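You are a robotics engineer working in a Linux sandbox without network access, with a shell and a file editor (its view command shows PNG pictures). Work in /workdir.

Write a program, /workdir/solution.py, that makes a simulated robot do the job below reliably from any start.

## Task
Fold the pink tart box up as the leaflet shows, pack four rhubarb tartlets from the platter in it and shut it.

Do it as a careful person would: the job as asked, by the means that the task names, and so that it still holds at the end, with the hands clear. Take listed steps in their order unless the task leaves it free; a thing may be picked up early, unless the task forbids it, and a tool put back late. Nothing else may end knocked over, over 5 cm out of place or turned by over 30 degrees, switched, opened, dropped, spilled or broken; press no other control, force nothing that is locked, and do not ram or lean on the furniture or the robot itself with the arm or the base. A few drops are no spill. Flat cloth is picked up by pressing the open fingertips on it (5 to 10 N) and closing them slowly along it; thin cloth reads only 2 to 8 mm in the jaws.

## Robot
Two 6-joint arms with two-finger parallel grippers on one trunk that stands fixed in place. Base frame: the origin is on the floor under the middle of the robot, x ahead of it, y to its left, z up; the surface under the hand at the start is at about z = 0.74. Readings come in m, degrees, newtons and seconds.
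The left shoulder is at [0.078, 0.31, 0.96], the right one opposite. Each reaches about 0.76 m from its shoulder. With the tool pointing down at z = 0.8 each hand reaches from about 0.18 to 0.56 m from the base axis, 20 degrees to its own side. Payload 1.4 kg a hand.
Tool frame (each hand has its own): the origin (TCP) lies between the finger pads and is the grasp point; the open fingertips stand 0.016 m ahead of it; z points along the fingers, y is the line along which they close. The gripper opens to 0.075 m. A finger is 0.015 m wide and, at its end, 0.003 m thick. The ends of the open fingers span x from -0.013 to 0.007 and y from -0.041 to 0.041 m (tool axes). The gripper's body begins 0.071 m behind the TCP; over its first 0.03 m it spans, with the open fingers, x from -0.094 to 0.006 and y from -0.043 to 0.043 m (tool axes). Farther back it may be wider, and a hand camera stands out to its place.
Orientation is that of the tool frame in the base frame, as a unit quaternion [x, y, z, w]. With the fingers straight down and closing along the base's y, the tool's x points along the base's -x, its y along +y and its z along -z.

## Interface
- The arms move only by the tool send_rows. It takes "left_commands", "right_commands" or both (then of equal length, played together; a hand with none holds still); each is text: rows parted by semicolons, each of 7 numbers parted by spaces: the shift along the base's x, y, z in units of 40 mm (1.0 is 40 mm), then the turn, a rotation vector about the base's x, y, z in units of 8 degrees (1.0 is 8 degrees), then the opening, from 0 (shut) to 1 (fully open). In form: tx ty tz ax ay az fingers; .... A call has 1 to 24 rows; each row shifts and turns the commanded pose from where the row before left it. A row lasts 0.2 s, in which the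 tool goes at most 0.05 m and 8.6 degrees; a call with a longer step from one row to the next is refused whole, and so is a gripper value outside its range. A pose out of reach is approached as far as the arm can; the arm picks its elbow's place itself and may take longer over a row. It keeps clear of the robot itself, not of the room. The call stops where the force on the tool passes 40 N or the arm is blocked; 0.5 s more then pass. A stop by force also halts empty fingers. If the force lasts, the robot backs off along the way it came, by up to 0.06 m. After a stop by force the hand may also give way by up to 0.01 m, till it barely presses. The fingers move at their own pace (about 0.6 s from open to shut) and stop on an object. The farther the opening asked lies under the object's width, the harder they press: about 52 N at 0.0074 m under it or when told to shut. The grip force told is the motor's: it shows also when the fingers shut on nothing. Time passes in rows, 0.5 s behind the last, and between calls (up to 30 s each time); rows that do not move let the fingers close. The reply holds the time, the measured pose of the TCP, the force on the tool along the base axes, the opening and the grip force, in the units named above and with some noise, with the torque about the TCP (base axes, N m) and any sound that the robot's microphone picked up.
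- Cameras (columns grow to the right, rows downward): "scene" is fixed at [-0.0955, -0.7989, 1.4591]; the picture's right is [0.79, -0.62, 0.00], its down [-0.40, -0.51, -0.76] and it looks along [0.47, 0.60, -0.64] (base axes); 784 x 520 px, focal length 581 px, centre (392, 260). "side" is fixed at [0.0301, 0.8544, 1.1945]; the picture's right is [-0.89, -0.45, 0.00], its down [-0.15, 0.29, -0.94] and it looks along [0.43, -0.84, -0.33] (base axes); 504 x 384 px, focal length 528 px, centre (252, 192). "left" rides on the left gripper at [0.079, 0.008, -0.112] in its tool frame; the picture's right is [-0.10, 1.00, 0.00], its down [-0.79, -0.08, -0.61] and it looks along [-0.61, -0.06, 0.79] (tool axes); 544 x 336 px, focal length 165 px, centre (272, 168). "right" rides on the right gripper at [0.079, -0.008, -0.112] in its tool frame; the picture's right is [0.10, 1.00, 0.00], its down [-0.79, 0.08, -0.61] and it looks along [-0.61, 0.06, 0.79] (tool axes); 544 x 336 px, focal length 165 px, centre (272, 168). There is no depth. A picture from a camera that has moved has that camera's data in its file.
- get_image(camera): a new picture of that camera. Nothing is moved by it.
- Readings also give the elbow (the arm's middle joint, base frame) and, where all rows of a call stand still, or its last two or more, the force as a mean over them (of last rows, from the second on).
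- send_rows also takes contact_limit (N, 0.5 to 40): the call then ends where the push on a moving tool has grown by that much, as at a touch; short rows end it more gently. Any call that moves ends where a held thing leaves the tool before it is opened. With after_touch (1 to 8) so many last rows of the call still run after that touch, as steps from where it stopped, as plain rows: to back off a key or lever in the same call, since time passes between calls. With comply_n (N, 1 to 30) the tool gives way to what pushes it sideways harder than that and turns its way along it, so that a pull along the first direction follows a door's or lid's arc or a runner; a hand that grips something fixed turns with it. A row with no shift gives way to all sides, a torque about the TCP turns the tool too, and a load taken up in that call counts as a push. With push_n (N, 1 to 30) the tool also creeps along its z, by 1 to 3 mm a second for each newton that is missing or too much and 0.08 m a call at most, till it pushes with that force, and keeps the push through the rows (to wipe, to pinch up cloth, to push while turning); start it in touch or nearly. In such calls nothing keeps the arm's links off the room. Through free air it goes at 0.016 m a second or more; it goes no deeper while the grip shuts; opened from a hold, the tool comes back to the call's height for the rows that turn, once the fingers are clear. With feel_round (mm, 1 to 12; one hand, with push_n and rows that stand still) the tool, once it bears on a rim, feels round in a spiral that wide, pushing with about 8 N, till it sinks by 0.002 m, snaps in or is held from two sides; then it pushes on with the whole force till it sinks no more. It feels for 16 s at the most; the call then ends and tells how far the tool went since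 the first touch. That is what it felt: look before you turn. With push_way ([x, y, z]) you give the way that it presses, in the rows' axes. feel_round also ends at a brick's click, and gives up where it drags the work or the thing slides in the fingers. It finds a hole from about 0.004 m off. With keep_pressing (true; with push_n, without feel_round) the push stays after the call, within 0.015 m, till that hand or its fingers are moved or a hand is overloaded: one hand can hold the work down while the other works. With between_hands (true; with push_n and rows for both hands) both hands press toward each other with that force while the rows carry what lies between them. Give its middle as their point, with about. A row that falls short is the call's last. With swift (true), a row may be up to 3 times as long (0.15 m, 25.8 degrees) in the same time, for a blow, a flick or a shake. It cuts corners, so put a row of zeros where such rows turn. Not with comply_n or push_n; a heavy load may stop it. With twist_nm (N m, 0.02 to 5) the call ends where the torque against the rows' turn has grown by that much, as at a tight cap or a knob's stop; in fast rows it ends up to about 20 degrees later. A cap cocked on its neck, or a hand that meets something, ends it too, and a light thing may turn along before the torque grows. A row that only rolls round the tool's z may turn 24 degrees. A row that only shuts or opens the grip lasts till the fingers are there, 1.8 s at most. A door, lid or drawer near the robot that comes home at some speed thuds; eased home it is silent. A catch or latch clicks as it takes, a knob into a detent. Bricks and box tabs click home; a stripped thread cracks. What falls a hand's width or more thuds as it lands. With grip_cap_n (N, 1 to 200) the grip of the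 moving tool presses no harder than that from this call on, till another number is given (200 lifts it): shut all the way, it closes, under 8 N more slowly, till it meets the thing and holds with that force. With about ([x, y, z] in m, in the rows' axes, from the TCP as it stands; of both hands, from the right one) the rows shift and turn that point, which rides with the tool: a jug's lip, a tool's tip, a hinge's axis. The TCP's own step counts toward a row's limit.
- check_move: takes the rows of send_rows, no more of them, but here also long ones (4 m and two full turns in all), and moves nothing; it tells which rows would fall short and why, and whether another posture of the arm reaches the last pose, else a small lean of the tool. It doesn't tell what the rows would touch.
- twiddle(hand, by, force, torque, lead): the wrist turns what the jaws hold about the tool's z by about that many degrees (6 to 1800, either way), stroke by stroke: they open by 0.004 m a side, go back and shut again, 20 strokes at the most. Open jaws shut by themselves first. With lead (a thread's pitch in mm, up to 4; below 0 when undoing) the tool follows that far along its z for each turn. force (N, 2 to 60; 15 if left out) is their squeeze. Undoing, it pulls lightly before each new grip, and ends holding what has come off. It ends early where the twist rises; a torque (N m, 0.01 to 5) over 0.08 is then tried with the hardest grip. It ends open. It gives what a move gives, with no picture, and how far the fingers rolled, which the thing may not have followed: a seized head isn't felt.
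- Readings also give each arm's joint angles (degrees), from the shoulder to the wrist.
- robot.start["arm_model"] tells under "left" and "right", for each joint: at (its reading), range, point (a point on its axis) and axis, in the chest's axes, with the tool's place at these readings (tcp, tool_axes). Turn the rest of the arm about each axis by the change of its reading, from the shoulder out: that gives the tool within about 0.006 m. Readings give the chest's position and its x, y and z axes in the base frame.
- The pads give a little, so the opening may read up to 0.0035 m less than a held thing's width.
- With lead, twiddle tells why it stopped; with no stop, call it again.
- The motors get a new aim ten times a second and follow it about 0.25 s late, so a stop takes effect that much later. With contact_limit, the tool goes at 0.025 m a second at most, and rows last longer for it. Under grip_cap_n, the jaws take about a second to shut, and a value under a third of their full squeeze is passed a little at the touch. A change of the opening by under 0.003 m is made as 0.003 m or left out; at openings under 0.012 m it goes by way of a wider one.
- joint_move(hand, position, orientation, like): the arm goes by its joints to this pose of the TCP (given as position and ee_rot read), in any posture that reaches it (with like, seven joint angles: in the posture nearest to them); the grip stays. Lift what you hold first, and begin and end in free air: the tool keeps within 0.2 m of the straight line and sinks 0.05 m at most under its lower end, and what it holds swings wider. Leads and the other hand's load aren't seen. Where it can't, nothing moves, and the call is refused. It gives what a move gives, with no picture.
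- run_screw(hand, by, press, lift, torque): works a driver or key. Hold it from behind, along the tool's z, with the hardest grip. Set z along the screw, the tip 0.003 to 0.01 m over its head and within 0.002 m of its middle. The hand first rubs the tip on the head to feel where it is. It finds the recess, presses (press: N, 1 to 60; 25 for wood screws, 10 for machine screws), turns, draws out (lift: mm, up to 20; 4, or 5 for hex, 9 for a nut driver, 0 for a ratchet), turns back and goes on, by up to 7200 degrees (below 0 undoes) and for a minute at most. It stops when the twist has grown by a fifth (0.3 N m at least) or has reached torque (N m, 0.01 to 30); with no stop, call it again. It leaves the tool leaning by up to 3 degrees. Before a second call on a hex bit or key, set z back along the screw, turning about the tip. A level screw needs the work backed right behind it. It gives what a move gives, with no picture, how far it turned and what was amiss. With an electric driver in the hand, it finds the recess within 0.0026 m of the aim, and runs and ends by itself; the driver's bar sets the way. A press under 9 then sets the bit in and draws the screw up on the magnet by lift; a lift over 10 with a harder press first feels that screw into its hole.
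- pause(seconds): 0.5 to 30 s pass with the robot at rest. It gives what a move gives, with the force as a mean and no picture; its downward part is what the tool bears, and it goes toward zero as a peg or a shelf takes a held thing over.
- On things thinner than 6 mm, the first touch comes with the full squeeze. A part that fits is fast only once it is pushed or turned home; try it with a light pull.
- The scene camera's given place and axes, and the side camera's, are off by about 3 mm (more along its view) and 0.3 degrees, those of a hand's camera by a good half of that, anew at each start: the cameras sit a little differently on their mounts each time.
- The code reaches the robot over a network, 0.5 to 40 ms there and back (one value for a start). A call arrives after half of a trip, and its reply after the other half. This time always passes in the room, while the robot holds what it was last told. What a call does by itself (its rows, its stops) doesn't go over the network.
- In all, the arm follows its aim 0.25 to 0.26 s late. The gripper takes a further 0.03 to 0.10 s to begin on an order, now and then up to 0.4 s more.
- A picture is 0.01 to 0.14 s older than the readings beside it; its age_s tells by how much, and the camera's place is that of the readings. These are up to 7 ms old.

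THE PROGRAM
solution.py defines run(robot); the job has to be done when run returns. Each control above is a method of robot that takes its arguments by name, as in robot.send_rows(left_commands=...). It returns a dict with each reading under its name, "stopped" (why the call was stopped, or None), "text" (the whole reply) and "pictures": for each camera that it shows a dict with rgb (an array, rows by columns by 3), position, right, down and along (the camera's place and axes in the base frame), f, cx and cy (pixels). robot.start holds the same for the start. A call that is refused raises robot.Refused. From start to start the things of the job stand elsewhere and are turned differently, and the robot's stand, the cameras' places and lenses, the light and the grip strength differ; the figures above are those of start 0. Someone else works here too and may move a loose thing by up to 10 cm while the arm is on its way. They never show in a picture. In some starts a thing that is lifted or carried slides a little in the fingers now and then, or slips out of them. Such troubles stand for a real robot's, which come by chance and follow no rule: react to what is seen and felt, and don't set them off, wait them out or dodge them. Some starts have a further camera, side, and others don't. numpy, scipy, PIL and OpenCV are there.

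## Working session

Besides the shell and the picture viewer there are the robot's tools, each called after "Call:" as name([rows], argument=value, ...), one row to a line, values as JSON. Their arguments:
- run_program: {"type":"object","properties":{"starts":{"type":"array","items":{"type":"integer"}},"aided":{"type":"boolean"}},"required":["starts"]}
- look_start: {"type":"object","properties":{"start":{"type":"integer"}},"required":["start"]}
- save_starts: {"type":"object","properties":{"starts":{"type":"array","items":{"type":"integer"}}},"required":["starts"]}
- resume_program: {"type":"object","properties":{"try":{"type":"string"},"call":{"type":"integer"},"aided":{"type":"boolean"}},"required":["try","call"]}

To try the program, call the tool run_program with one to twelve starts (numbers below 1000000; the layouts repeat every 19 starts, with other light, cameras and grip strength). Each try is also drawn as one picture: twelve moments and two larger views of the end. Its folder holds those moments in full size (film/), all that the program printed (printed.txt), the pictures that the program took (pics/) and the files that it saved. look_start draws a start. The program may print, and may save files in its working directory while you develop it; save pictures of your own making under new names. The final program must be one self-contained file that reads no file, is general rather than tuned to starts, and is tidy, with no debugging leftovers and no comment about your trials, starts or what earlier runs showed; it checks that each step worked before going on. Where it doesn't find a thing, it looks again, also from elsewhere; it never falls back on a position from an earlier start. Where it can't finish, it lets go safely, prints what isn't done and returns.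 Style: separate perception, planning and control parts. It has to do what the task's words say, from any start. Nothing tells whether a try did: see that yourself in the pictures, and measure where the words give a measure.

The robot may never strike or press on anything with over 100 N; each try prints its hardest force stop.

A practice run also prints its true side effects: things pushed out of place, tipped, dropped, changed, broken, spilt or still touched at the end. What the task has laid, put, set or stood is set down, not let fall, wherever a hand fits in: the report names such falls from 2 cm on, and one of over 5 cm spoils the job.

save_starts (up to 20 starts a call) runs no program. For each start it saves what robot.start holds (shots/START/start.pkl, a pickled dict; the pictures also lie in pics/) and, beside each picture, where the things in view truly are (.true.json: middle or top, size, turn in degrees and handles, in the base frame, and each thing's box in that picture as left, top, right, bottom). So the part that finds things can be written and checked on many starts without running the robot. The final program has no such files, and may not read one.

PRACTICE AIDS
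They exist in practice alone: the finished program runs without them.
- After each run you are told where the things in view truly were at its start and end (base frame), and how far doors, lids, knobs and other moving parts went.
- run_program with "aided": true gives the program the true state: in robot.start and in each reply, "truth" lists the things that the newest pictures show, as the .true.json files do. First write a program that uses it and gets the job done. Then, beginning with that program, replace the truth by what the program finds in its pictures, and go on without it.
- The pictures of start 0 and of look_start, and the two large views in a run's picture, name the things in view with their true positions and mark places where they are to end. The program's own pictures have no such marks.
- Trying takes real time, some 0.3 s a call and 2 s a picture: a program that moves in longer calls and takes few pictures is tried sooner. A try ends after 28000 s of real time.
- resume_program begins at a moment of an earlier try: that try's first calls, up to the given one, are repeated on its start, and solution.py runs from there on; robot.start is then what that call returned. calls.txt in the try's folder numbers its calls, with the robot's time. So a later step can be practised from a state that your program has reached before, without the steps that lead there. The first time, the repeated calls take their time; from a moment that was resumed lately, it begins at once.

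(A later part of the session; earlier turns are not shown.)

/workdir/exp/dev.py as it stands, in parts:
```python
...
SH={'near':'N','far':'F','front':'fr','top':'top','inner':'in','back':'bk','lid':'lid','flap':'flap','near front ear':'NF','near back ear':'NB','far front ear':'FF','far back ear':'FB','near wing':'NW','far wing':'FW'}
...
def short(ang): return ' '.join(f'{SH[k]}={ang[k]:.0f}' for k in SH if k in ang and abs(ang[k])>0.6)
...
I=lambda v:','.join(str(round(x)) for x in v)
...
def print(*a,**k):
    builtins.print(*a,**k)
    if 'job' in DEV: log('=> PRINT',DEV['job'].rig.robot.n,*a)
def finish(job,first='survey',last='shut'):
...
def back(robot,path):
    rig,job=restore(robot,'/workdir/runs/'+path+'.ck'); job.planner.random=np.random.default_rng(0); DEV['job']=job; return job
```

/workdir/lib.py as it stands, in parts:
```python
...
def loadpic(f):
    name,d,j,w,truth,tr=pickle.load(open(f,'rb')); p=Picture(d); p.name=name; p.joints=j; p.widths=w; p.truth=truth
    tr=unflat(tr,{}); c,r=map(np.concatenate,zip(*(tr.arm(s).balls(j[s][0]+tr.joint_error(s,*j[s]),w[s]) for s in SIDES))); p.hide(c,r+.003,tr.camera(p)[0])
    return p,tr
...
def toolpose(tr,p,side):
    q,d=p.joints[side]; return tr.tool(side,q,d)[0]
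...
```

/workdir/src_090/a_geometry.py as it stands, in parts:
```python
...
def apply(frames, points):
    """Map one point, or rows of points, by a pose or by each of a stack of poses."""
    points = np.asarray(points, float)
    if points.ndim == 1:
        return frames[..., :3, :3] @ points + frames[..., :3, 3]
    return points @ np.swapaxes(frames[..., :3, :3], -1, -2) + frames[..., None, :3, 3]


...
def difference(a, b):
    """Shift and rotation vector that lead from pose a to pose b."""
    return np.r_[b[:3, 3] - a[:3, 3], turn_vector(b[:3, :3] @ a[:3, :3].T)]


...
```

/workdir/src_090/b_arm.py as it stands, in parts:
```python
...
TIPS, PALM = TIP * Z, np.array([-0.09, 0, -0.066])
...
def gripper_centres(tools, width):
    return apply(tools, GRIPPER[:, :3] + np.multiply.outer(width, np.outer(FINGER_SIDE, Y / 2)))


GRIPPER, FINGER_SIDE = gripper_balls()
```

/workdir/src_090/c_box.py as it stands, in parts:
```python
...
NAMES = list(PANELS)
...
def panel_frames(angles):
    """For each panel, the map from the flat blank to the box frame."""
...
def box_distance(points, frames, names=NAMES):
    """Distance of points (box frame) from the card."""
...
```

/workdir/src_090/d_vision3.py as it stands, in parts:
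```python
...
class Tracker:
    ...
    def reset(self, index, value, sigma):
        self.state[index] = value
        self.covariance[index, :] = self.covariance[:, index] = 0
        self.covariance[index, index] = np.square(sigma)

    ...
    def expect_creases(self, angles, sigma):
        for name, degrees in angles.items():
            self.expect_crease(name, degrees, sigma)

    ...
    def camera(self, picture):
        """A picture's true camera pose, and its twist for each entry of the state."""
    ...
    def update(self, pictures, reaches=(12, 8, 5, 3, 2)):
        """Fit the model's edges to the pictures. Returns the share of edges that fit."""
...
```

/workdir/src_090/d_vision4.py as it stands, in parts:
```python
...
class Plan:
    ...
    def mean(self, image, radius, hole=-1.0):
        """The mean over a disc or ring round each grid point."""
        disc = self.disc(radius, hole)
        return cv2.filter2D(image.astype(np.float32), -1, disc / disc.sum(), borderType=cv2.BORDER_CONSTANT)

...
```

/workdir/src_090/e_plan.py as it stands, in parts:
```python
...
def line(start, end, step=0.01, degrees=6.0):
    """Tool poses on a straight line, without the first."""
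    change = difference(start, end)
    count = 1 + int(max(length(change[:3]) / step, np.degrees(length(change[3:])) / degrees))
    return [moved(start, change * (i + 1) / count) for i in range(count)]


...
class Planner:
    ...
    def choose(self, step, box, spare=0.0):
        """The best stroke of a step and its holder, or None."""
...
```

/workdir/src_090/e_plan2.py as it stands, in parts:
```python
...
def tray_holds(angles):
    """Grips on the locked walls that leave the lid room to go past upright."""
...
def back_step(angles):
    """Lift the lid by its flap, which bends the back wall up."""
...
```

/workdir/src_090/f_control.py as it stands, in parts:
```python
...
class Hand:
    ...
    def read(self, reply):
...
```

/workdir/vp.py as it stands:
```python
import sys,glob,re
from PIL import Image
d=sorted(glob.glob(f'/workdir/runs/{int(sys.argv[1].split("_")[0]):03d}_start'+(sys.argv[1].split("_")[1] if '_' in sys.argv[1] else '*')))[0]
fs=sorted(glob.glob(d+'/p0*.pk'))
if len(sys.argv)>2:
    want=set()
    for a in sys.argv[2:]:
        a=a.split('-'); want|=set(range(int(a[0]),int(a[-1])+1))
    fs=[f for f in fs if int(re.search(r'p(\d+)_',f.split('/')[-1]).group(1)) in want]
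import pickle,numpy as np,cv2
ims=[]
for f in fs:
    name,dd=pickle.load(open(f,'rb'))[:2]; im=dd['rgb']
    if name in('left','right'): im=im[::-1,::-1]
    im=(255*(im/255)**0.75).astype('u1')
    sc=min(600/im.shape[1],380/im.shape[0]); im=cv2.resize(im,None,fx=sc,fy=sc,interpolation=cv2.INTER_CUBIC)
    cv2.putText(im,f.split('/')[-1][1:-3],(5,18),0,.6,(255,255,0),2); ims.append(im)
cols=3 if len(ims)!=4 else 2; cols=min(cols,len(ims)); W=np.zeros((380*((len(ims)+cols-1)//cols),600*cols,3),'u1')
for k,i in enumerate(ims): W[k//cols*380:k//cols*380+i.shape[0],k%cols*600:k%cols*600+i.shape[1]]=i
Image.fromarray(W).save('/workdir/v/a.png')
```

View /workdir/v/a.png

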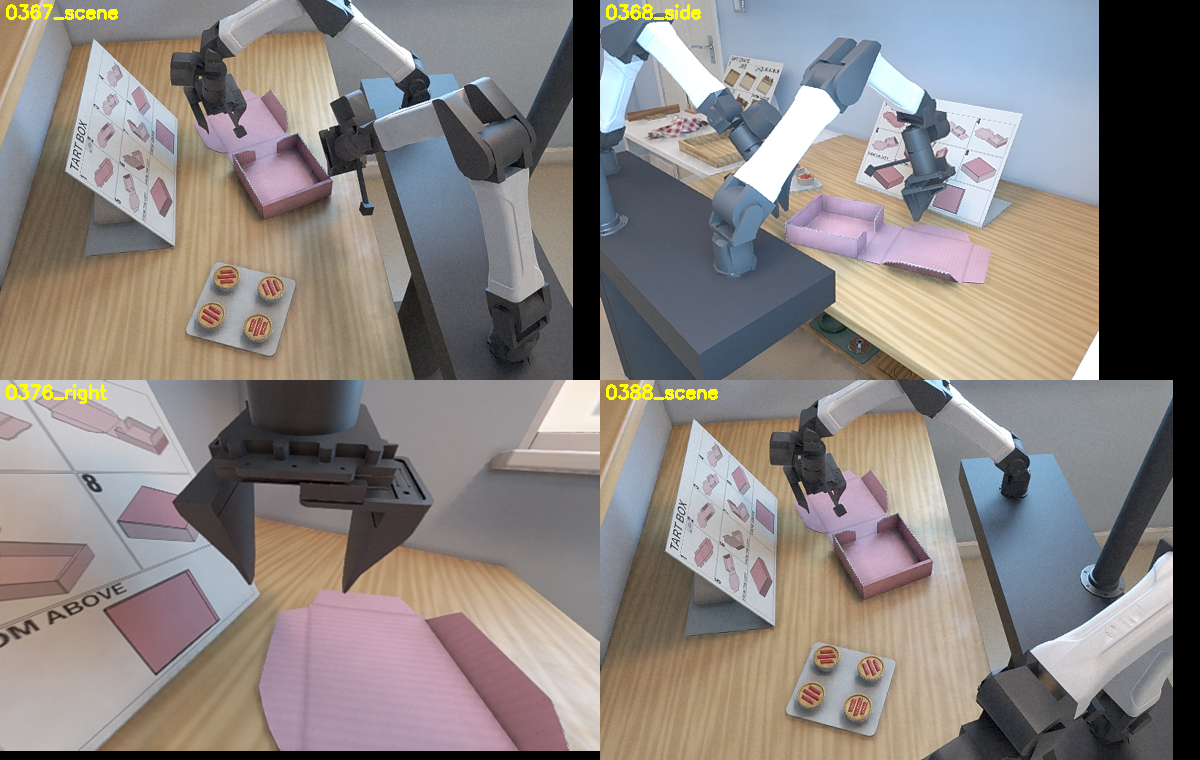

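```bash
cd /workdir && cat > t59.py <<'E'
exec(open('lib.py').read())
d=sys.argv[1]
for f in sorted(glob.glob(f'runs/{d}/p0*right.pk')):
    n=int(f.split('/p')[-1][:4])
    if not int(sys.argv[2])<=n<=int(sys.argv[3]): continue
    p,tr=loadpic(f); b=p.truth[0]
    if not b: continue
    tr.reset(tr.at['place'],[b[0],b[1]+.001,np.radians(b[3])],[1e-4]*3); tr.expect_creases(p.truth[1],.3)
    c0=tr.camera(p)[0]; t0=toolpose(tr,p,'right')
    tr.reset(tr.at['right','passing'],tr['right','passing'],np.radians([1.5]*6)); s0=tr['right','passing'].copy()
    q=tr.update([p],(20,14,9,6,4,3,2)); e=difference(t0,toolpose(tr,p,'right'))
    print(n,f'{q:.2f}','q',I(np.degrees(p.joints['right'][0])),'dir',I(p.joints['right'][1]),'dq',np.degrees(tr['right','passing']-s0).round(1),'tool',I(e[:3]*1e3),np.degrees(e[3:]).round(1))
E
python3 t59.py 090_start27 320 440
```

```text
323 0.93 q 5,45,72,69,92,-3 dir -1,-1,-1,1,0,-1 dq [-0.2  0.3 -0.3  0.5 -0.3  0. ] tool -1,-1,-1 [ 0.2  0.6 -0.2]
328 0.89 q -27,22,115,37,98,45 dir -1,-1,1,-1,1,1 dq [ 0.  -0.1  0.5 -0.6 -0.1  0.2] tool 0,1,-1 [ 0.  -0.3 -0.1]
339 0.90 q -27,23,112,37,98,46 dir 1,-1,-1,1,-1,1 dq [ 0.2  0.1  0.  -0.4 -0.1 -0.2] tool 1,1,-1 [-0.  -0.2  0.4]
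343 0.90 q -29,34,97,53,92,41 dir -1,1,-1,1,-1,-1 dq [ 0.2  0.4 -0.2 -0.1  0.  -0.1] tool 2,0,-1 [-0.  -0.   0.3]
350 0.89 q -31,30,101,49,86,39 dir -1,-1,-1,1,-1,-1 dq [-0.1 -0.1  0.1  0.1 -0.2 -0.1] tool -1,0,1 [ 0.2 -0.1  0.1]
354 0.92 q -5,64,40,72,115,61 dir 1,1,-1,1,1,1 dq [ 0.  -0.9 -0.9 -1.4  0.1 -0. ] tool 11,-1,13 [-0.4 -3.2  0. ]
366 0.88 q -3,55,62,61,114,65 dir 1,-1,-1,1,-1,1 dq [-0.  -0.1  0.2 -0.  -0.3 -0.2] tool -1,0,0 [0.3 0.2 0.2]
372 0.94 q 8,21,96,68,91,106 dir 1,-1,1,1,-1,1 dq [-0.4  0.2 -0.9  0.8 -0.5 -0.6] tool 2,-1,3 [0.5 0.1 0.2]
376 0.92 q -6,64,39,75,115,61 dir -1,1,-1,1,1,-1 dq [-0.1 -0.9 -0.6 -1.2 -0.1  0.1] tool 8,-2,11 [-0.2 -2.8 -0.2]
387 0.89 q -3,56,61,63,114,64 dir 1,-1,0,1,0,1 dq [ 0.1 -0.3  0.7 -0.1 -0.3 -0.1] tool -4,2,-1 [0.3 0.3 0.2]
392 0.95 q 8,21,96,68,92,106 dir 1,-1,1,1,-1,1 dq [-0.3  0.2 -0.9  1.  -0.5 -0.5] tool 1,0,3 [0.4 0.3 0.2]
397 0.84 q 1,59,55,73,104,-110 dir -1,1,-1,1,1,-1 dq [-0.1  0.   0.6  0.1 -0.4 -0.1] tool -4,0,-3 [ 0.4  0.7 -0.1]
409 0.86 q 1,61,56,70,105,-110 dir 1,-1,-1,1,-1,1 dq [-0.2 -0.2  0.8 -0.2 -0.6  0. ] tool -5,-1,-3 [ 0.6  0.4 -0.3]
415 0.88 q -9,58,57,60,114,62 dir -1,-1,1,-1,1,1 dq [-0.  -0.1  0.8 -0.4  0.3  0.1] tool -4,-1,-3 [-0.2  0.4 -0.2]
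425 0.88 q -5,65,40,79,118,66 dir 1,-1,-1,1,1,1 dq [-0.1 -0.1  1.4 -0.3  0.3  0.5] tool -8,-2,-5 [-0.3  0.8 -0.5]
429 0.85 q -29,57,56,66,81,-44 dir -1,-1,1,-1,-1,-1 dq [-0.3 -0.3  1.  -0.5 -0.2 -0.1] tool -4,0,-2 [ 0.3 -0.  -0.2]
```

```bash
cd /workdir; grep -E '^(349|35[0-3]|37[2-7]|39[4-6]|42[2-5]) ' runs/090_start27/calls.txt | tr '\n' ';'; python3 - <<'E'
import pickle
for n in (354,376,397,425):
    d=pickle.load(open(f'/workdir/runs/090_start27/p{n:04d}_right.pk','rb'))[1]; print(n,{k:v for k,v in d.items() if k in('age_s','position')})
E
grep -E '^(42[4-9]|41[2-9]) ' runs/090_start27/trace.txt | cut -c1-110; python3 vp.py 90_27 354 376 425 430
```

```text
349 653.8 s send_rows;350 653.8 s get_image;351 653.8 s get_image;352 653.8 s get_image;353 656.9 s send_rows;372 676.5 s get_image;373 676.5 s get_image;374 676.5 s get_image;375 679.0 s send_rows;376 679.0 s get_image;377 681.0 s send_rows;394 692.8 s get_image;395 698.4 s send_rows;396 700.5 s send_rows;422 756.2 s send_rows;423 762.3 s send_rows;424 764.4 s send_rows;425 764.4 s get_image;354 {'position': array([ 0.5186, -0.2705,  0.9026]), 'age_s': 0.035}
376 {'position': array([ 0.5138, -0.2741,  0.9053]), 'age_s': 0.048}
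397 {'position': array([ 0.5943, -0.4105,  0.9486]), 'age_s': 0.044}
425 {'position': array([ 0.5052, -0.2697,  0.894 ]), 'age_s': 0.033}
412 travel r 101,-198,46 d0,0,0 w75.0 F-1,1,0 g0 b-1,-1,0 
414 travel r 93,-242,58 d-4,1,-14 w75.0 F4,-1,-1 g0 b-1,-1,0 
415 LOOK ri 90 e-5,-1,0  
416 clasp r 98,-237,6 d-3,1,1 w75.0 F1,0,5 g0 b-5,0,0 
417 clasp r 86,-238,28 d4,0,-4 w2.9 F4,1,4 g11 b2,-2,0 FW=88 
418 check_gri r 80,-238,31 d-3,0,-1 w3.1 F0,1,2 g12 b-5,-2,0 FW=86 
419 bend r 76,-237,30 d-3,6,10 w3.6 F0,1,11 g14 b-1,-1,0 FW=93 
424 let_go r 95,-218,68 d-4,-2,-15 w31.6 F0,-1,-2 g0 b-7,-6,-1 FW=57 
427 LOOK riscsi 90 e-1,-1,-1 FW57-4 
428 travel r 3,-326,59 d-2,2,-13 w75.0 F4,-1,-1 g0 b-1,0,-1 
429 LOOK ri 90 e-3,0,0 FW57-4 
```

View /workdir/v/a.png

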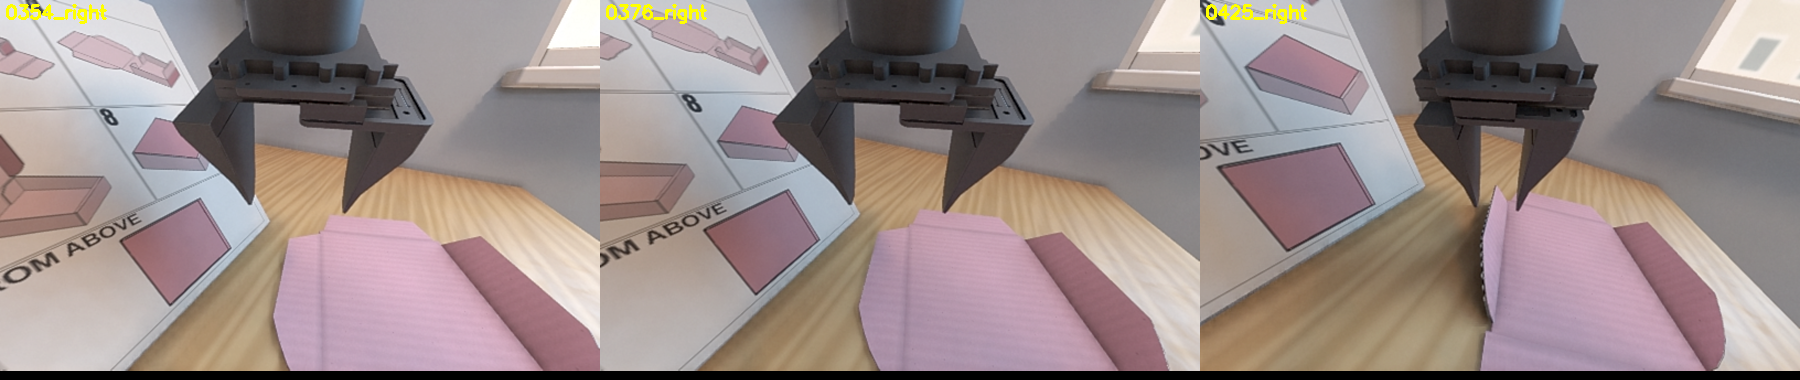

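```bash
cd /workdir && cat > t60.py <<'E'
import re,sys,glob,numpy as np
for d in sorted(glob.glob(f'runs/{sys.argv[1]}_start*')):
    L=[(m[1],m[2],m[3],np.array(eval(m[4]))) for m in re.finditer(r'^(\d+) LOOK (\w+) ([\d,]+) e([-\d,]+)',open(d+'/trace.txt').read(),re.M)]
    med=np.median([l[3] for l in L],0)
    print(d[-7:],len(L),med,[f'{n}{c} q{q} {e-med}' for n,c,q,e in L if (np.hypot(*(e-med)[:2])>7 or abs(e[2])>2 or ',' in q) and abs(e[0])<100])
E
python3 t60.py 090; awk '/CK fold_ears/,/CK fold_front/' runs/090_start23/trace.txt | cut -c1-120 | grep -v travel | head -90
```

```text
start20 75 [-2. -2.  0.] []
start21 84 [ 1. -3.  0.] []
start23 109 [ 0. -5.  0.] ['315ri q27,86 [0. 0. 0.]']
start24 86 [ 3. -3.  0.] ['70ri q86 [-4.  6.  0.]', '471le q57 [ 7.  4. -1.]', '504ri q73 [8. 1. 0.]']
start25 80 [ 1. -3.  0.] ['340riscsi q14,54,93 [0. 0. 0.]', '536ri q64 [-7. -1.  0.]']
start27 92 [-1. -1.  0.] ['354ri q69 [14. -5.  1.]', '376ri q72 [12. -2.  0.]']
start28 76 [ 2. -2.  0.] []
start29 22 [-2. -5.  0.] []
start31 86 [ 2. -4.  0.] []
start36 86 [-3. -3.  0.] []
=> CK fold_ears 260 489
261 release l 4,183,71 d-4,-1,-7 w32.0 F0,0,-1 g0 b-2,-7,0 in=58 
== 261 hold pin r0.0 422,-210,12
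263 LOOK ri 90 e1,-8,0 top1+4 
264 press r 0,-30,10 d0,0,0 w0.0 F0,0,2 g43 b-1,-8,0 
264 press r 0,-30,10 d0,0,0 w0.0 F0,0,2 g43 b-1,-8,0 
265 press r 0,-30,2 d0,0,4 w0.0 F0,-1,6 g44 b-1,-8,0 
266 press r -1,-31,1 d0,0,-2 w0.0 F-1,0,20 g44 b-1,-8,0 
== 266 lift_front inner l0.3 420,-209,12
268 LOOK le 77 e-1,-7,0 in58-5 top1+4 
269 seize l 14,158,30 d-2,1,-2 w40.0 F-2,2,1 g0 b-2,-6,0 
270 seize l 15,159,29 d-2,2,-3 w2.0 F-4,4,2 g57 b-2,-6,0 in=63 top=5 
272 lift_fron l 16,148,43 d-1,3,-4 w2.0 F-2,3,-1 g57 b-2,-6,0 in=66 fr=13 
273 lift_fron l 16,138,57 d-1,2,-2 w2.0 F-4,4,-3 g56 b-2,-6,0 in=59 fr=28 
274 lift_fron l 16,131,66 d-1,2,-2 w2.0 F-3,5,-4 g57 b-2,-6,0 in=51 fr=39 
276 lift_fron l 15,150,46 d-2,3,-6 w2.0 F1,-3,1 g57 b-2,-6,0 in=60 fr=17 
277 lift_fron l -6,155,90 d3,1,-5 w32.0 F3,-3,0 g0 b-2,-6,0 
280 LOOK lescsi 79 e-1,-7,0  
281 lift_fron l 5,140,31 d1,3,-1 w75.0 F-2,4,4 g0 b-2,-7,0 
282 lift_fron l 6,139,30 d0,0,0 w75.0 F-1,4,4 g0 b-2,-7,0 
283 lift_fron l 8,109,32 d3,3,-1 w75.0 F-1,2,1 g0 b-2,-7,0 
284 lift_fron l 9,101,49 d4,0,0 w75.0 F0,1,-4 g0 b-2,-7,0 fr=36 
285 swing l 8,79,58 d3,10,-11 w75.0 F-3,8,1 g0 b-2,-7,0 fr=66 
286 swing l 7,76,59 d2,8,-9 w75.0 F-1,7,-2 g0 b-2,-7,0 fr=71 
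287 swing l 7,75,61 d3,7,-7 w75.0 F1,4,-2 g0 b-2,-7,0 fr=74 
289 lift_fron l 3,152,105 d-1,0,-4 w75.0 F2,-2,-1 g0 b-2,-7,0 fr=44 
292 LOOK lescsi 89 e-1,-8,0 in58+4 F77+5 
=> 292 lift_front inner l0.3 b-3,-7,0 in=58 top=4 fr=44
293 let_off r -1,-30,2 d1,0,1 w0.0 F-4,0,7 g44 b-3,-7,0 
294 let_off r -4,-31,72 d-1,-1,-4 w0.0 F0,1,-1 g44 b-3,-7,0 
== 294 move_box 422,-209,12
297 LOOK ri 85 e-1,-8,0 in58+4 
298 seize r 90,0,28 d2,0,2 w32.0 F0,0,1 g0 b-2,-7,0 
299 seize r 90,0,26 d1,0,0 w2.0 F-2,-1,5 g57 b-1,-6,-1 F=85 
300 move_box r 60,24,26 d9,-4,0 w2.0 F5,0,2 g57 b-29,9,5 F=87 in=58 
301 let_go r 86,3,91 d-1,-2,-5 w32.0 F-1,0,-2 g0 b-4,-5,1 F=78 
304 LOOK riscsi 84 e0,-6,0 in58+5 
=> 304 move_box b-2,-6,0
== 304 hold straddle r0.4 387,-201,18
== 304 hold near l0.2 387,-201,18
307 LOOK le 82 e1,-4,0  
308 seize l -86,24,41 d0,-3,11 w31.8 F-2,5,3 g0 b12,-20,-1 N=52 
309 seize l -82,17,46 d4,-10,16 w1.8 F-3,6,5 g57 b22,-20,3 N=70 
310 hold l -82,17,45 d4,-10,15 w1.8 F-3,6,7 g57 b22,-20,3 
315 LOOK ri 27,86 e0,-5,0 bk0-4 
=> PRINT 315 locking the front wall: the box has been moved
316 withdraw l -100,35,48 d3,-1,2 w1.8 F0,0,2 g57 b-2,-5,0 N=74 
317 let_go l -103,64,102 d-1,1,-9 w31.8 F2,-4,0 g0 b-2,-5,0 
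321 LOOK leriscsi 85 e0,-5,0 bk0-4 
327 LOOK leriscsi 87 e-1,-4,0 bk0-4 lid-0+5 
== 327 hold pin r0.1 414,-211,21
329 LOOK ri 80 e0,-7,0  
330 press r 4,-28,12 d0,0,0 w0.0 F1,0,2 g44 b-2,-6,0 
330 press r 4,-28,12 d0,0,0 w0.0 F1,0,2 g44 b-2,-6,0 
331 press r 2,-27,5 d-2,0,5 w0.0 F-2,-2,8 g44 b-2,-6,0 
332 press r -2,-26,3 d-4,1,-3 w0.0 F1,2,20 g44 b-2,-6,0 
== 332 lift_front inner l0.0 413,-208,21
335 LOOK le 82 e2,-6,0 N74+5 
336 lift_fron l 2,136,29 d2,1,-1 w74.8 F0,2,2 g0 b-1,-6,0 in=57 fr=34 
336 lift_fron l 2,136,29 d0,0,0 w74.8 F0,2,2 g0 b-1,-6,0 
337 lift_fron l 3,105,32 d3,1,0 w74.8 F-1,3,1 g0 b-1,-6,0 
338 lift_fron l 5,92,57 d6,-7,10 w74.8 F0,1,-2 g0 b-1,-6,0 fr=51 
339 swing l 4,64,74 d4,-3,7 w75.0 F-3,6,1 g0 b-1,-6,0 fr=93 FF=101 NF=100 
341 lift_fron l 0,150,106 d0,-1,-1 w74.8 F2,-2,-1 g0 b-1,-6,0 fr=52 FF=84 NF=91 
344 LOOK lescsi 79 e0,-5,0 in57+4 
=> 344 lift_front inner l0.0 b-2,-5,0 fr=52
345 let_off r 1,-25,4 d3,-1,2 w0.0 F0,1,12 g44 b-2,-5,0 
346 let_off r -4,-26,75 d-1,-1,-3 w0.0 F0,0,-2 g43 b-2,-5,0 
== 346 move_box 413,-210,21
350 LOOK ri 85 e0,-5,0 in57+4 
351 seize r 89,1,28 d0,1,2 w32.0 F0,-1,1 g0 b-2,-5,0 
352 seize r 87,1,28 d-2,1,1 w2.0 F-2,-1,4 g58 b-6,-4,0 F=83 
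353 move_box r 86,37,28 d1,-1,0 w2.0 F3,0,1 g56 b-7,26,3 
354 let_go r 94,3,91 d-1,1,-6 w32.0 F-3,-1,0 g0 b-5,-4,1 F=78 
357 LOOK riscsi 87 e0,-5,1 in57+5 
=> 357 move_box b-2,-4,1
== 357 hold straddle r0.4 398,-182,24
== 357 hold near l0.2 398,-182,24
361 LOOK le 86 e0,-3,0  
362 seize l -87,25,42 d-1,-2,13 w32.4 F-3,5,3 g1 b8,-15,0 N=56 
=> PRINT 362 locking the front wall: a finger has landed on the card
363 withdraw l -87,25,43 d-1,0,0 w32.4 F2,-3,0 g0 b8,-15,0 
364 let_go l -86,51,98 d-1,2,-10 w40.4 F2,-4,0 g0 b8,-15,0 N=61 
368 LOOK leriscsi 92 e1,-4,0 N61+4 
374 LOOK leriscsi 91 e1,-4,0  
== 374 hold straddle r0.4 411,-190,25
== 374 hold near l0.4 411,-190,25
378 LOOK le 88 e0,-3,0  
379 seize l -82,23,37 d4,2,1 w32.4 F-2,3,2 g0 b-1,-4,0 
380 seize l -82,22,36 d4,2,1 w0.0 F-1,3,1 g39 b-1,-4,0 
```

```bash
cd /workdir && c(){ cut -c1-115 | grep -v travel; }; echo 28; grep -B19 'PRINT.*not gone' runs/090_start28/trace.txt | c; echo 24;  grep -B6 'PRINT.*landed' runs/090_start24/trace.txt | c; echo 36; grep -B6 'PRINT.*landed' runs/090_start36/trace.txt | c; echo 25; grep -B12 '^340 LOOK' runs/090_start25/trace.txt | c;  grep -B5 'PRINT.*not where' runs/090_start25/trace.txt | cut -c1-110; grep '   T' runs/090_start25/trace.txt | tr -s ' \n' ' '
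```

```text
28
257 square_up r 2,-87,42 d2,-1,1 w74.8 F-4,0,4 g0 b3,-3,1 N=92 
258 square_up r 1,-89,40 d-1,-2,-2 w74.8 F1,1,15 g0 b3,-3,1 
259 let_go l 83,55,85 d-2,2,-10 w32.1 F2,-3,0 g0 b3,-3,1 
== 259 roll_in front l0.1 364,-182,18
261 LOOK le 81 e5,-2,0 top1+4 N92+4 
262 roll_in l 29,111,42 d-1,4,-8 w75.1 F-2,2,2 g0 b4,-3,0 
265 roll_in l 29,108,48 d0,0,0 w75.1 F0,1,-1 g0 b4,-3,0 fr=28 
266 swing l 30,77,56 d0,7,-11 w75.1 F-2,6,0 g0 b4,-4,-1 tilt5 fr=38 bk=5 FB=97 NB=96 
267 swing l 30,74,58 d0,4,-8 w75.1 F-1,7,0 g0 b4,-4,-1 tilt6 
268 swing l 29,69,63 d-1,-1,-4 w75.1 F-3,5,0 g0 b5,-5,-1 tilt9 fr=32 bk=9 
269 roll_in l 29,77,56 d-1,-4,0 w41.6 F1,-1,0 g6 b4,-6,-1 tilt12 fr=20 in=67 bk=12 
270 roll_in l 28,82,41 d-2,2,-8 w39.4 F2,2,0 g33 b5,-5,-1 tilt8 fr=34 top=-0 bk=8 FB=92 NB=92 
271 roll_in l 27,82,32 d-3,3,-15 w39.2 F-1,4,0 g56 b4,-4,-1 tilt7 fr=44 top=3 in=70 FB=90 NB=90 
272 roll_in l 28,81,29 d-2,3,-12 w39.2 F-4,6,1 g56 b4,-4,-1 tilt8 fr=59 
273 roll_in l 27,79,9 d-3,-2,-17 w39.2 F-4,6,2 g55 b4,-3,-1 tilt2 FF=89 fr=77 bk=2 FB=86 NB=86 
274 roll_in l 27,81,4 d-3,-5,-20 w39.2 F0,0,1 g56 b4,-3,-1 bk=0 
275 roll_in l 27,81,4 d-3,-5,-20 w39.2 F0,1,2 g56 b4,-3,-1 
=> 275 roll_in front l0.1 b4,-3,-1 FF=89 fr=77 top=4 in=70 FB=85 NB=85 F=92 N=92
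=> PRINT 275 locking the front wall: the inner wall has not gone down
24
== 334 move_box 351,-220,11
338 LOOK ri 87 e2,-4,0  
339 seize r -92,1,12 d-5,1,-15 w32.2 F0,-1,0 g0 b1,-4,0 
=> 339 move_box b1,-4,0
=> PRINT 339 folding the far wing panel: a finger has landed on the card
36
=> 439 flatten far wing r0.1 b-3,-2,0 FW=90
=> CK fold_lid 439 784
== 439 hold far l0.4 308,-202,2
441 LOOK le 73 e-3,0,0 flap62+4 
442 seize l 99,45,59 d12,-8,23 w32.1 F-3,6,8 g0 b4,-31,-2 
=> PRINT 442 raising the back wall: a finger has landed on the card
25
323 press r 94,-206,12 d1,2,2 w74.6 F0,0,1 g0 b0,-5,0 
327 press r 93,-208,8 d0,0,0 w74.6 F-6,0,1 g0 b0,-5,0 
328 press r 92,-207,3 d-2,1,4 w74.6 F-3,1,4 g0 b0,-5,0 
329 press r 86,-203,-3 d-6,4,-5 w74.6 F3,0,24 g0 b0,-5,0 
330 raise_pan r 91,-204,-2 d-1,3,-5 w42.5 F5,0,24 g12 b-1,-3,0 FW=3 
   ! 331 stopped row 15 (right hand): the arm was blocked (hand on something outside); the commanded pose is now th
331 raise_pan r 86,-203,14 d0,0,0 w40.5 F-2,-1,3 g0 b-5,0,-1 FW=16 FAIL
332 raise_pan r 95,-206,18 d3,1,-1 w53.0 F-6,1,12 g0 b-2,-3,0 
333 clasp r 106,-211,3 d4,-1,-1 w74.8 F-3,1,9 g0 b4,-3,-3 
334 clasp r 82,-209,32 d-13,1,-2 w3.1 F2,0,8 g57 b3,-4,-3 FW=80 
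335 raise_pan r 109,-210,11 d-1,0,-5 w15.8 F-5,0,2 g0 b8,1,-6 tilt9 FW=19 
336 raise_pan r 87,-205,56 d-8,3,-17 w75.0 F0,0,-2 g0 b-2,15,-14 FW=29 
340 LOOK riscsi 14,54,93 e1,-3,0 FW29-4 
=> 502 pack pick l-0.5 b2,-3,0
== 502 pack pick l-0.5 381,-105,-7
   T 503 rhub 537,174,760 tilt 0
503 travel l 64,308,73 d1,0,-5 w74.8 F4,-2,-1 g0 b2,-3,0 
=> 504 pack pick l-0.5 b2,-3,0
=> PRINT 504 packing tartlet 4: the tartlet is not where it was
 T 1 rhub 546,123,760 tilt 0 T 1 rhub 545,252,760 tilt 0 T 1 rhub 481,191,760 tilt 0 T 1 rhub 610,184,760 tilt 0 T 1 plat 546,187,744 tilt 0 T 479 rhub 414,-149,755 tilt 0 T 489 rhub 347,-138,755 tilt 0 T 500 rhub 419,-76,755 tilt 0 T 503 rhub 537,174,760 tilt 0 T 528 rhub 348,-69,755 tilt 0 T 539 rhub 440,-178,755 tilt 0 T 539 rhub 370,-180,755 tilt 0 T 539 rhub 432,-109,755 tilt 0 T 539 rhub 358,-114,755 tilt 0 
```

```bash
cd /workdir && grep -E '^44[0-2] ' runs/090_start36/trace.txt | cut -c1-100; python3 - <<'E'
import re,glob,numpy as np
for pat in (r'seize (\w) [-\d,]+ d([-\d,]+) w[34]\d',r'fold_ear (\w) [-\d,]+ d([-\d,]+) w(?:39|40)',r'travel (\w) [-\d,]+ d([-\d,]+) '):
  for side in 'lr':
    D=np.array([eval(m[2]) for f in glob.glob('/workdir/runs/090_*/trace.txt') for m in re.finditer(pat,open(f).read()) if m[1]==side])
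    print(pat[:8],side,len(D),D.mean(0).round(1),D.std(0).round(1),[tuple(map(int,d)) for d in D if abs(d[:2]).max()>(9 if 'trav' in pat else 6) or d[2]>7][:14])
E
grep -B3 -A12 -m1 '^== .* roll_in' runs/090_start21/trace.txt | cut -c1-100 | sed -n 4,12p; grep -h -A4 '^== .* roll_in' runs/090_*/trace.txt | grep '^[0-9]* roll_in' | cut -c1-90
```

```text
440 travel l 89,90,78 d-1,-1,-4 w32.1 F0,0,2 g0 b-3,-2,0 
441 LOOK le 73 e-3,0,0 flap62+4 
442 seize l 99,45,59 d12,-8,23 w32.1 F-3,6,8 g0 b4,-31,-2 
seize (\ l 62 [0.4 1.4 0.3] [2.5 2.4 4.3] [(12, -8, 23), (0, -3, 11), (-1, -2, 13)]
seize (\ r 53 [-0.7 -0.6 -0.6] [1.6 1.3 2.6] []
fold_ear l 3 [-3.7 -1.3 -1. ] [1.2 2.1 0.8] []
fold_ear r 35 [-0.5  0.5 -0.2] [1.3 1.2 1.9] []
travel ( l 254 [ 0.   0.6 -1.3] [2.  2.1 2.9] []
travel ( r 483 [-0.2  0.  -0.7] [1.9 1.6 2.4] [(11, 5, 2), (11, -2, 3)]
== 274 roll_in front l0.1 336,-242,11
276 travel l 30,162,93 d0,4,-7 w74.7 F0,-1,1 g0 b1,-3,0 
277 LOOK le 89 e2,-6,0 FF88-4 
278 roll_in l 30,111,43 d0,5,-6 w74.7 F-1,2,2 g0 b0,-7,0 
280 roll_in l 31,106,50 d0,0,0 w74.7 F1,-2,-2 g0 b0,-7,0 
281 swing l 29,67,69 d-1,-3,3 w74.8 F-1,6,1 g1 b0,-7,0 FF=90 fr=89 
282 roll_in l 29,73,59 d-1,-8,6 w43.0 F0,2,1 g1 b3,-10,-2 FB=99 NB=95 
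283 roll_in l 28,72,44 d-2,-8,0 w36.2 F-1,5,3 g1 b3,-10,-2 top=6 in=85 
284 roll_in l 27,70,38 d-3,-9,-2 w31.0 F-2,4,4 g2 b3,-10,-2 top=11 in=106 fr=90 
266 roll_in l 30,109,45 d0,3,-4 w74.9 F0,2,2 g0 b-3,-2,0 
267 roll_in l 28,107,48 d0,0,0 w74.9 F1,0,2 g0 b-3,-2,0 
278 roll_in l 30,111,43 d0,5,-6 w74.7 F-1,2,2 g0 b0,-7,0 
280 roll_in l 31,106,50 d0,0,0 w74.7 F1,-2,-2 g0 b0,-7,0 
409 roll_in l 38,111,48 d2,4,-2 w74.6 F-1,2,2 g0 b-6,-8,-1 fr=50 
410 roll_in l 37,109,49 d0,0,0 w74.6 F-1,2,1 g0 b-6,-8,-1 
284 roll_in l 37,112,46 d1,5,-5 w74.4 F-1,2,1 g0 b4,-5,0 
286 roll_in l 36,108,50 d0,0,0 w74.4 F0,2,3 g0 b4,-5,0 
253 roll_in l 38,110,48 d2,2,-2 w74.6 F-1,3,1 g0 b-2,-6,-1 
254 roll_in l 37,108,49 d0,0,0 w74.6 F1,0,1 g0 b-2,-6,-1 
286 roll_in l 29,110,44 d-1,4,-5 w75.0 F0,2,2 g0 b-2,-5,0 
287 roll_in l 30,107,49 d0,0,0 w75.0 F-2,2,2 g0 b-2,-5,0 
262 roll_in l 29,111,42 d-1,4,-8 w75.1 F-2,2,2 g0 b4,-3,0 
265 roll_in l 29,108,48 d0,0,0 w75.1 F0,1,-1 g0 b4,-3,0 fr=28 
306 roll_in l 30,108,46 d0,2,-4 w75.1 F-1,2,2 g0 b3,-6,0 
307 roll_in l 30,107,48 d0,0,0 w75.1 F0,1,1 g0 b3,-6,0 
295 roll_in l 47,108,46 d2,2,-3 w75.0 F0,2,2 g0 b2,-5,-1 
296 roll_in l 45,108,48 d0,0,0 w75.0 F1,-1,1 g0 b2,-5,-1 
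286 roll_in l 41,113,45 d6,6,-5 w74.8 F-1,2,2 g0 b-2,-5,0 
288 roll_in l 35,108,50 d0,0,0 w74.8 F1,-2,-1 g0 b-2,-5,0 
```

```bash
cd /workdir && cat > t61.py <<'E'
exec(open('lib.py').read())
job=back(None,'090_start36/fold_lid'); tr=job.tracker; A=tr.angles
s,h=job.planner.choose(back_step(A),tr.box,.1)
print(h.side,h.name,h.cost,h.hinge); print(h.tools[1])
fr=panel_frames(A)
for t in line(h.tools[0],h.tools[1]):
    c=gripper_centres(t,.032); print(I(apply(t,TIPS)*1e3),{SH[n]:round((box_distance(c,fr,[n])-GRIPPER[:,3]).min()*1e3) for n in ('far','front','top','inner','far front ear')})
print([(s.name,round(s.cost,2),round(min((box_distance(gripper_centres(t,.032),fr,[n for n in NAMES[1:] if n not in s.touches])-GRIPPER[:,3]).min() for t in line(*s.tools))*1e3)) for s in tray_holds(A) if s.side=='left'])
E
python3 t61.py
```

```text
left far 0.44399999999999995 [0.0865 0.072  0.    ]Traceback (most recent call last):
  File "/workdir/t61.py", line 4, in <module>
    print(h.side,h.name,h.cost,h.hinge); print(h.tools[1])
    ~~~~~^^^^^^^^^^^^^^^^^^^^^^^^^^^^^^
  File "<string>", line 125, in print
AttributeError: 'NoneType' object has no attribute 'n'
```

```bash
cd /workdir && sed -i "s/if 'job' in DEV: log/if 'job' in DEV and DEV['job'].rig.robot: log/" exp/dev.py && python3 t61.py
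```

```text
left far 0.44399999999999995 [0.0865 0.072  0.    ]
[[-0.0224  0.9994 -0.0267  0.0881]
 [ 0.766   0.     -0.6428  0.0653]
 [-0.6424 -0.0349 -0.7656  0.0456]
 [ 0.      0.      0.      1.    ]]
89,88,73 {'F': 25, 'fr': 20, 'top': 20, 'in': 20, 'FF': 22}
89,83,66 {'F': 20, 'fr': 17, 'top': 14, 'in': 14, 'FF': 16}
89,77,60 {'F': 16, 'fr': 15, 'top': 10, 'in': 10, 'FF': 13}
88,72,53 {'F': 14, 'fr': 14, 'top': 9, 'in': 9, 'FF': 12}
88,66,47 {'F': 13, 'fr': 13, 'top': 9, 'in': 9, 'FF': 12}
88,61,40 {'F': 12, 'fr': 13, 'top': 7, 'in': 7, 'FF': 10}
88,55,33 {'F': 12, 'fr': 12, 'top': 6, 'in': 6, 'FF': 9}
[('near', 0.22, 10), ('near', 0.4, 22), ('near', 0.44, 6), ('far', np.float64(0.22), 10), ('far', np.float64(0.4), 22), ('far', np.float64(0.44), 6), ('front', 0.6, 17), ('front', 0.7, 4), ('front', 0.7, 13), ('front', 0.67, 9), ('front', 0.77, 13), ('front', np.float64(0.68), 16), ('front', np.float64(0.77), 8), ('front', np.float64(0.77), 13), ('front', np.float64(0.9), 16), ('front', np.float64(1.0), 7), ('front', np.float64(1.0), 13), ('front', 0.6, 17), ('front', 0.7, 13), ('front', 0.7, 4), ('front', 0.67, 15), ('front', 0.77, 13), ('front', 0.77, 7), ('front', 0.9, 16), ('front', 1.0, 13), ('front', 1.0, 7), ('front', np.float64(0.68), 9), ('front', np.float64(0.77), 13)]
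```

```bash
cd /workdir && awk '/lift_front/,/^== 259/' runs/090_start28/trace.txt | grep -E 'fr=|fr[0-9]|LOOK|^==' | cut -c1-110 | tail -n +5 | head -24; grep -h '^=> .* lift_front' runs/090_*/trace.txt | grep -o 'fr=[0-9]*' | tr '\n' ' '; python3 - <<'E'
exec(open('/workdir/lib.py').read())
p,tr=loadpic('/workdir/runs/090_start28/p0261_left.pk'); print(short(tr.angles),p.truth[1].get('front')); tr.update([p]); print(short(tr.angles))
E
```

```text
214 lift_fron l 14,133,67 d-3,4,-1 w1.9 F-4,6,-2 g56 b2,0,0 in=51 fr=42 
216 lift_fron l 13,152,48 d-4,5,-4 w1.9 F2,-1,-1 g56 b2,0,0 in=61 top=2 fr=19 
220 LOOK lescsi 84 e3,-2,0 in60-6 top1+4 
225 lift_fron l 8,105,45 d3,4,-4 w75.1 F-2,4,1 g1 b3,-2,0 fr=30 
226 swing l 6,85,48 d1,16,-21 w75.1 F-1,8,0 g0 b3,-2,0 fr=50 
227 swing l 6,83,49 d1,15,-20 w75.1 F-2,8,1 g0 b3,-2,0 fr=52 
230 lift_fron l 4,150,107 d-1,-2,-1 w74.8 F2,-2,-1 g0 b3,-3,0 in=59 fr=29 
233 LOOK lescsi 88 e3,-2,0 top1+4 
=> 233 lift_front inner l0.3 b3,-3,0 fr=29
== 235 move_box 396,-129,4
240 LOOK ri 77 e2,-3,0 top1+4 
247 LOOK riscsi 93 e2,-3,0 top1+4 
== 247 hold straddle r0.4 362,-179,18
== 247 hold far l0.2 362,-179,18
250 LOOK le 71 e1,-3,0 in59-4 top1+4 
252 seize l 89,24,28 d3,-2,-2 w2.2 F-4,6,1 g56 b3,-6,0 F=91 FF=86 fr=25 
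255 LOOK ri 83 e4,-2,1 fr24+5 top1+4 in59-4 
== 259 roll_in front l0.1 364,-182,18
fr=46 fr=46 fr=44 fr=52 fr=50 fr=49 fr=44 fr=29 fr=47 fr=36 N=91 F=91 fr=29 top=5 in=55 NF=92 NB=90 FF=83 FB=92 NW=-1 FW=1 24.1
N=96 F=92 fr=23 top=5 in=57 lid=1 NF=93 NB=90 FF=87 FB=92 NW=-1 FW=1
```

```bash
cd /workdir && awk '/^220 LOOK/,/^230 /' runs/090_start28/trace.txt | cut -c1-170; for s in 20 21 24 25 27 31 36; do echo $s; grep -A40 '^== .* lift_front' runs/090_start$s/trace.txt | awk '/LOOK lescsi|LOOK lesc/{n++} n==1' | cut -c1-90 | sed -n 2,8p; done | grep -v LOOK | head -60
```

```text
220 LOOK lescsi 84 e3,-2,0 in60-6 top1+4 
221 lift_fron l 3,140,33 d-1,3,1 w74.8 F-5,6,9 g0 b3,-2,0 
222 lift_fron l 4,140,32 d0,0,0 w74.5 F-7,10,14 g0 b3,-2,0 
   ! 223 stopped row 5 (left hand): the force on the tool passed its limit at 43 N (the readings are from after the stop); the commanded pose is now the measured one
224 lift_fron l 6,140,31 d0,0,0 w74.8 F0,-1,0 g0 b3,-2,0 FAIL
225 lift_fron l 8,105,45 d3,4,-4 w75.1 F-2,4,1 g1 b3,-2,0 fr=30 
226 swing l 6,85,48 d1,16,-21 w75.1 F-1,8,0 g0 b3,-2,0 fr=50 
227 swing l 6,83,49 d1,15,-20 w75.1 F-2,8,1 g0 b3,-2,0 fr=52 
228 swing l 6,83,50 d2,14,-19 w75.1 F0,7,-2 g1 b3,-3,0 
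230 lift_fron l 4,150,107 d-1,-2,-1 w74.8 F2,-2,-1 g0 b3,-3,0 in=59 fr=29 
20
230 lift_fron l 4,138,29 d-1,1,-2 w74.9 F-2,2,3 g0 b-2,-3,1 
230 lift_fron l 4,138,29 d0,0,0 w74.9 F-2,2,3 g0 b-2,-3,1 
231 lift_fron l 6,109,31 d1,3,-2 w74.9 F-2,3,1 g0 b-2,-3,1 
232 lift_fron l 7,102,49 d2,1,0 w74.9 F0,1,-3 g1 b-2,-3,1 fr=36 
233 swing l 5,71,65 d1,3,-4 w74.9 F-2,5,0 g0 b-2,-3,1 fr=84 
235 lift_fron l 5,152,105 d0,0,-4 w74.9 F2,-1,-1 g0 b-2,-3,1 fr=46 
21
237 lift_fron l 2,138,30 d-3,1,-2 w74.8 F-1,2,4 g0 b1,-3,0 
240 lift_fron l 2,138,30 d0,0,0 w75.0 F-2,3,4 g0 b1,-3,0 
241 lift_fron l 4,110,30 d-1,4,-3 w75.0 F-1,3,2 g0 b1,-3,0 
242 lift_fron l 6,104,45 d2,3,-3 w75.0 F0,1,-2 g0 b1,-3,0 fr=30 
243 swing l 6,81,54 d2,12,-14 w75.0 F0,6,2 g0 b1,-3,0 fr=60 
244 swing l 6,70,58 d1,1,-11 w75.0 F1,7,0 g0 b1,-3,0 fr=82 FF=88 
246 lift_fron l 1,151,100 d-4,-1,-8 w75.0 F0,-1,-1 g0 b1,-3,0 fr=46 FF=83 
24
240 lift_fron l 7,141,31 d2,4,-1 w74.4 F0,2,4 g0 b3,-1,0 
244 lift_fron l 6,141,31 d0,0,0 w74.4 F2,1,3 g0 b3,-1,0 
245 lift_fron l 7,112,34 d2,6,0 w74.7 F2,0,-2 g0 b3,-1,0 fr=16 
246 lift_fron l 8,107,45 d4,6,-4 w74.7 F0,1,-3 g1 b3,-1,0 fr=27 
247 swing l 9,85,55 d4,16,-13 w75.1 F4,5,-3 g2 b3,-1,0 fr=52 
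248 swing l 8,76,59 d3,7,-10 w74.7 F4,4,0 g2 b3,-1,0 fr=71 
249 swing l 5,67,61 d0,-2,-8 w74.7 F4,3,-2 g2 b3,-1,0 fr=91 
25
223 lift_fron l 8,141,30 d2,5,-1 w74.8 F-5,8,7 g0 b1,-4,0 
227 lift_fron l 8,141,29 d0,0,0 w74.8 F-4,9,9 g0 b1,-4,0 
228 lift_fron l 11,115,30 d5,10,-2 w75.0 F-4,7,7 g0 b1,-4,0 
229 lift_fron l 11,100,48 d5,0,1 w75.0 F0,1,-3 g0 b1,-4,0 fr=33 
230 swing l 10,67,67 d5,0,-1 w75.0 F-3,6,1 g1 b1,-4,0 fr=88 
232 lift_fron l 6,149,104 d1,-2,-3 w74.8 F1,-3,-1 g0 b1,-4,0 fr=49 
27
247 lift_fron l 3,137,31 d-2,0,-1 w75.0 F-3,2,4 g0 b0,-2,0 
247 lift_fron l 3,137,31 d0,0,0 w75.0 F-3,2,4 g0 b0,-2,0 
248 lift_fron l 5,108,32 d1,2,-2 w75.0 F-2,3,1 g0 b0,-2,0 
249 lift_fron l 6,100,48 d2,-1,0 w75.0 F0,1,-4 g0 b0,-2,0 fr=35 
250 swing l 5,75,60 d1,6,-8 w75.0 F-1,6,0 g0 b0,-2,0 fr=74 
251 swing l 5,71,62 d1,3,-6 w75.0 F0,7,-1 g0 b0,-2,0 fr=79 
253 lift_fron l 5,151,106 d0,-1,-3 w75.0 F2,-2,-1 g0 b0,-2,0 fr=44 
31
256 lift_fron l 2,139,24 d2,4,-5 w74.5 F-1,3,2 g0 b1,-5,0 
258 lift_fron l 2,137,28 d0,0,0 w74.5 F0,-2,-1 g0 b1,-5,0 
259 lift_fron l 3,107,30 d3,3,-1 w74.6 F-1,4,0 g0 b1,-5,0 
260 lift_fron l 4,99,46 d4,0,0 w74.6 F0,1,-4 g2 b1,-5,0 fr=34 
261 swing l 2,66,68 d2,0,1 w74.8 F-1,6,0 g1 b1,-5,0 fr=86 
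263 lift_fron l -1,148,106 d-1,-2,-1 w74.5 F1,-1,0 g0 b1,-5,0 fr=47 
36
243 lift_fron l 4,141,32 d-1,4,1 w74.5 F-4,7,6 g0 b-2,-4,0 
247 lift_fron l 5,140,32 d0,0,0 w74.4 F-4,7,8 g0 b-2,-4,0 
248 lift_fron l 12,128,31 d7,21,-2 w74.5 F-2,10,8 g0 b-2,-4,0 
249 lift_fron l 9,107,46 d5,5,-3 w74.7 F-1,1,-3 g0 b-2,-4,0 top=1 fr=28 
250 swing l 10,84,54 d5,16,-15 w74.8 F-1,8,1 g2 b-2,-4,0 fr=49 
251 swing l 10,83,54 d5,14,-15 w75.0 F0,8,0 g2 b-2,-4,0 
252 swing l 9,79,57 d4,11,-11 w74.8 F3,4,-1 g2 b-3,-4,0 fr=60 
```

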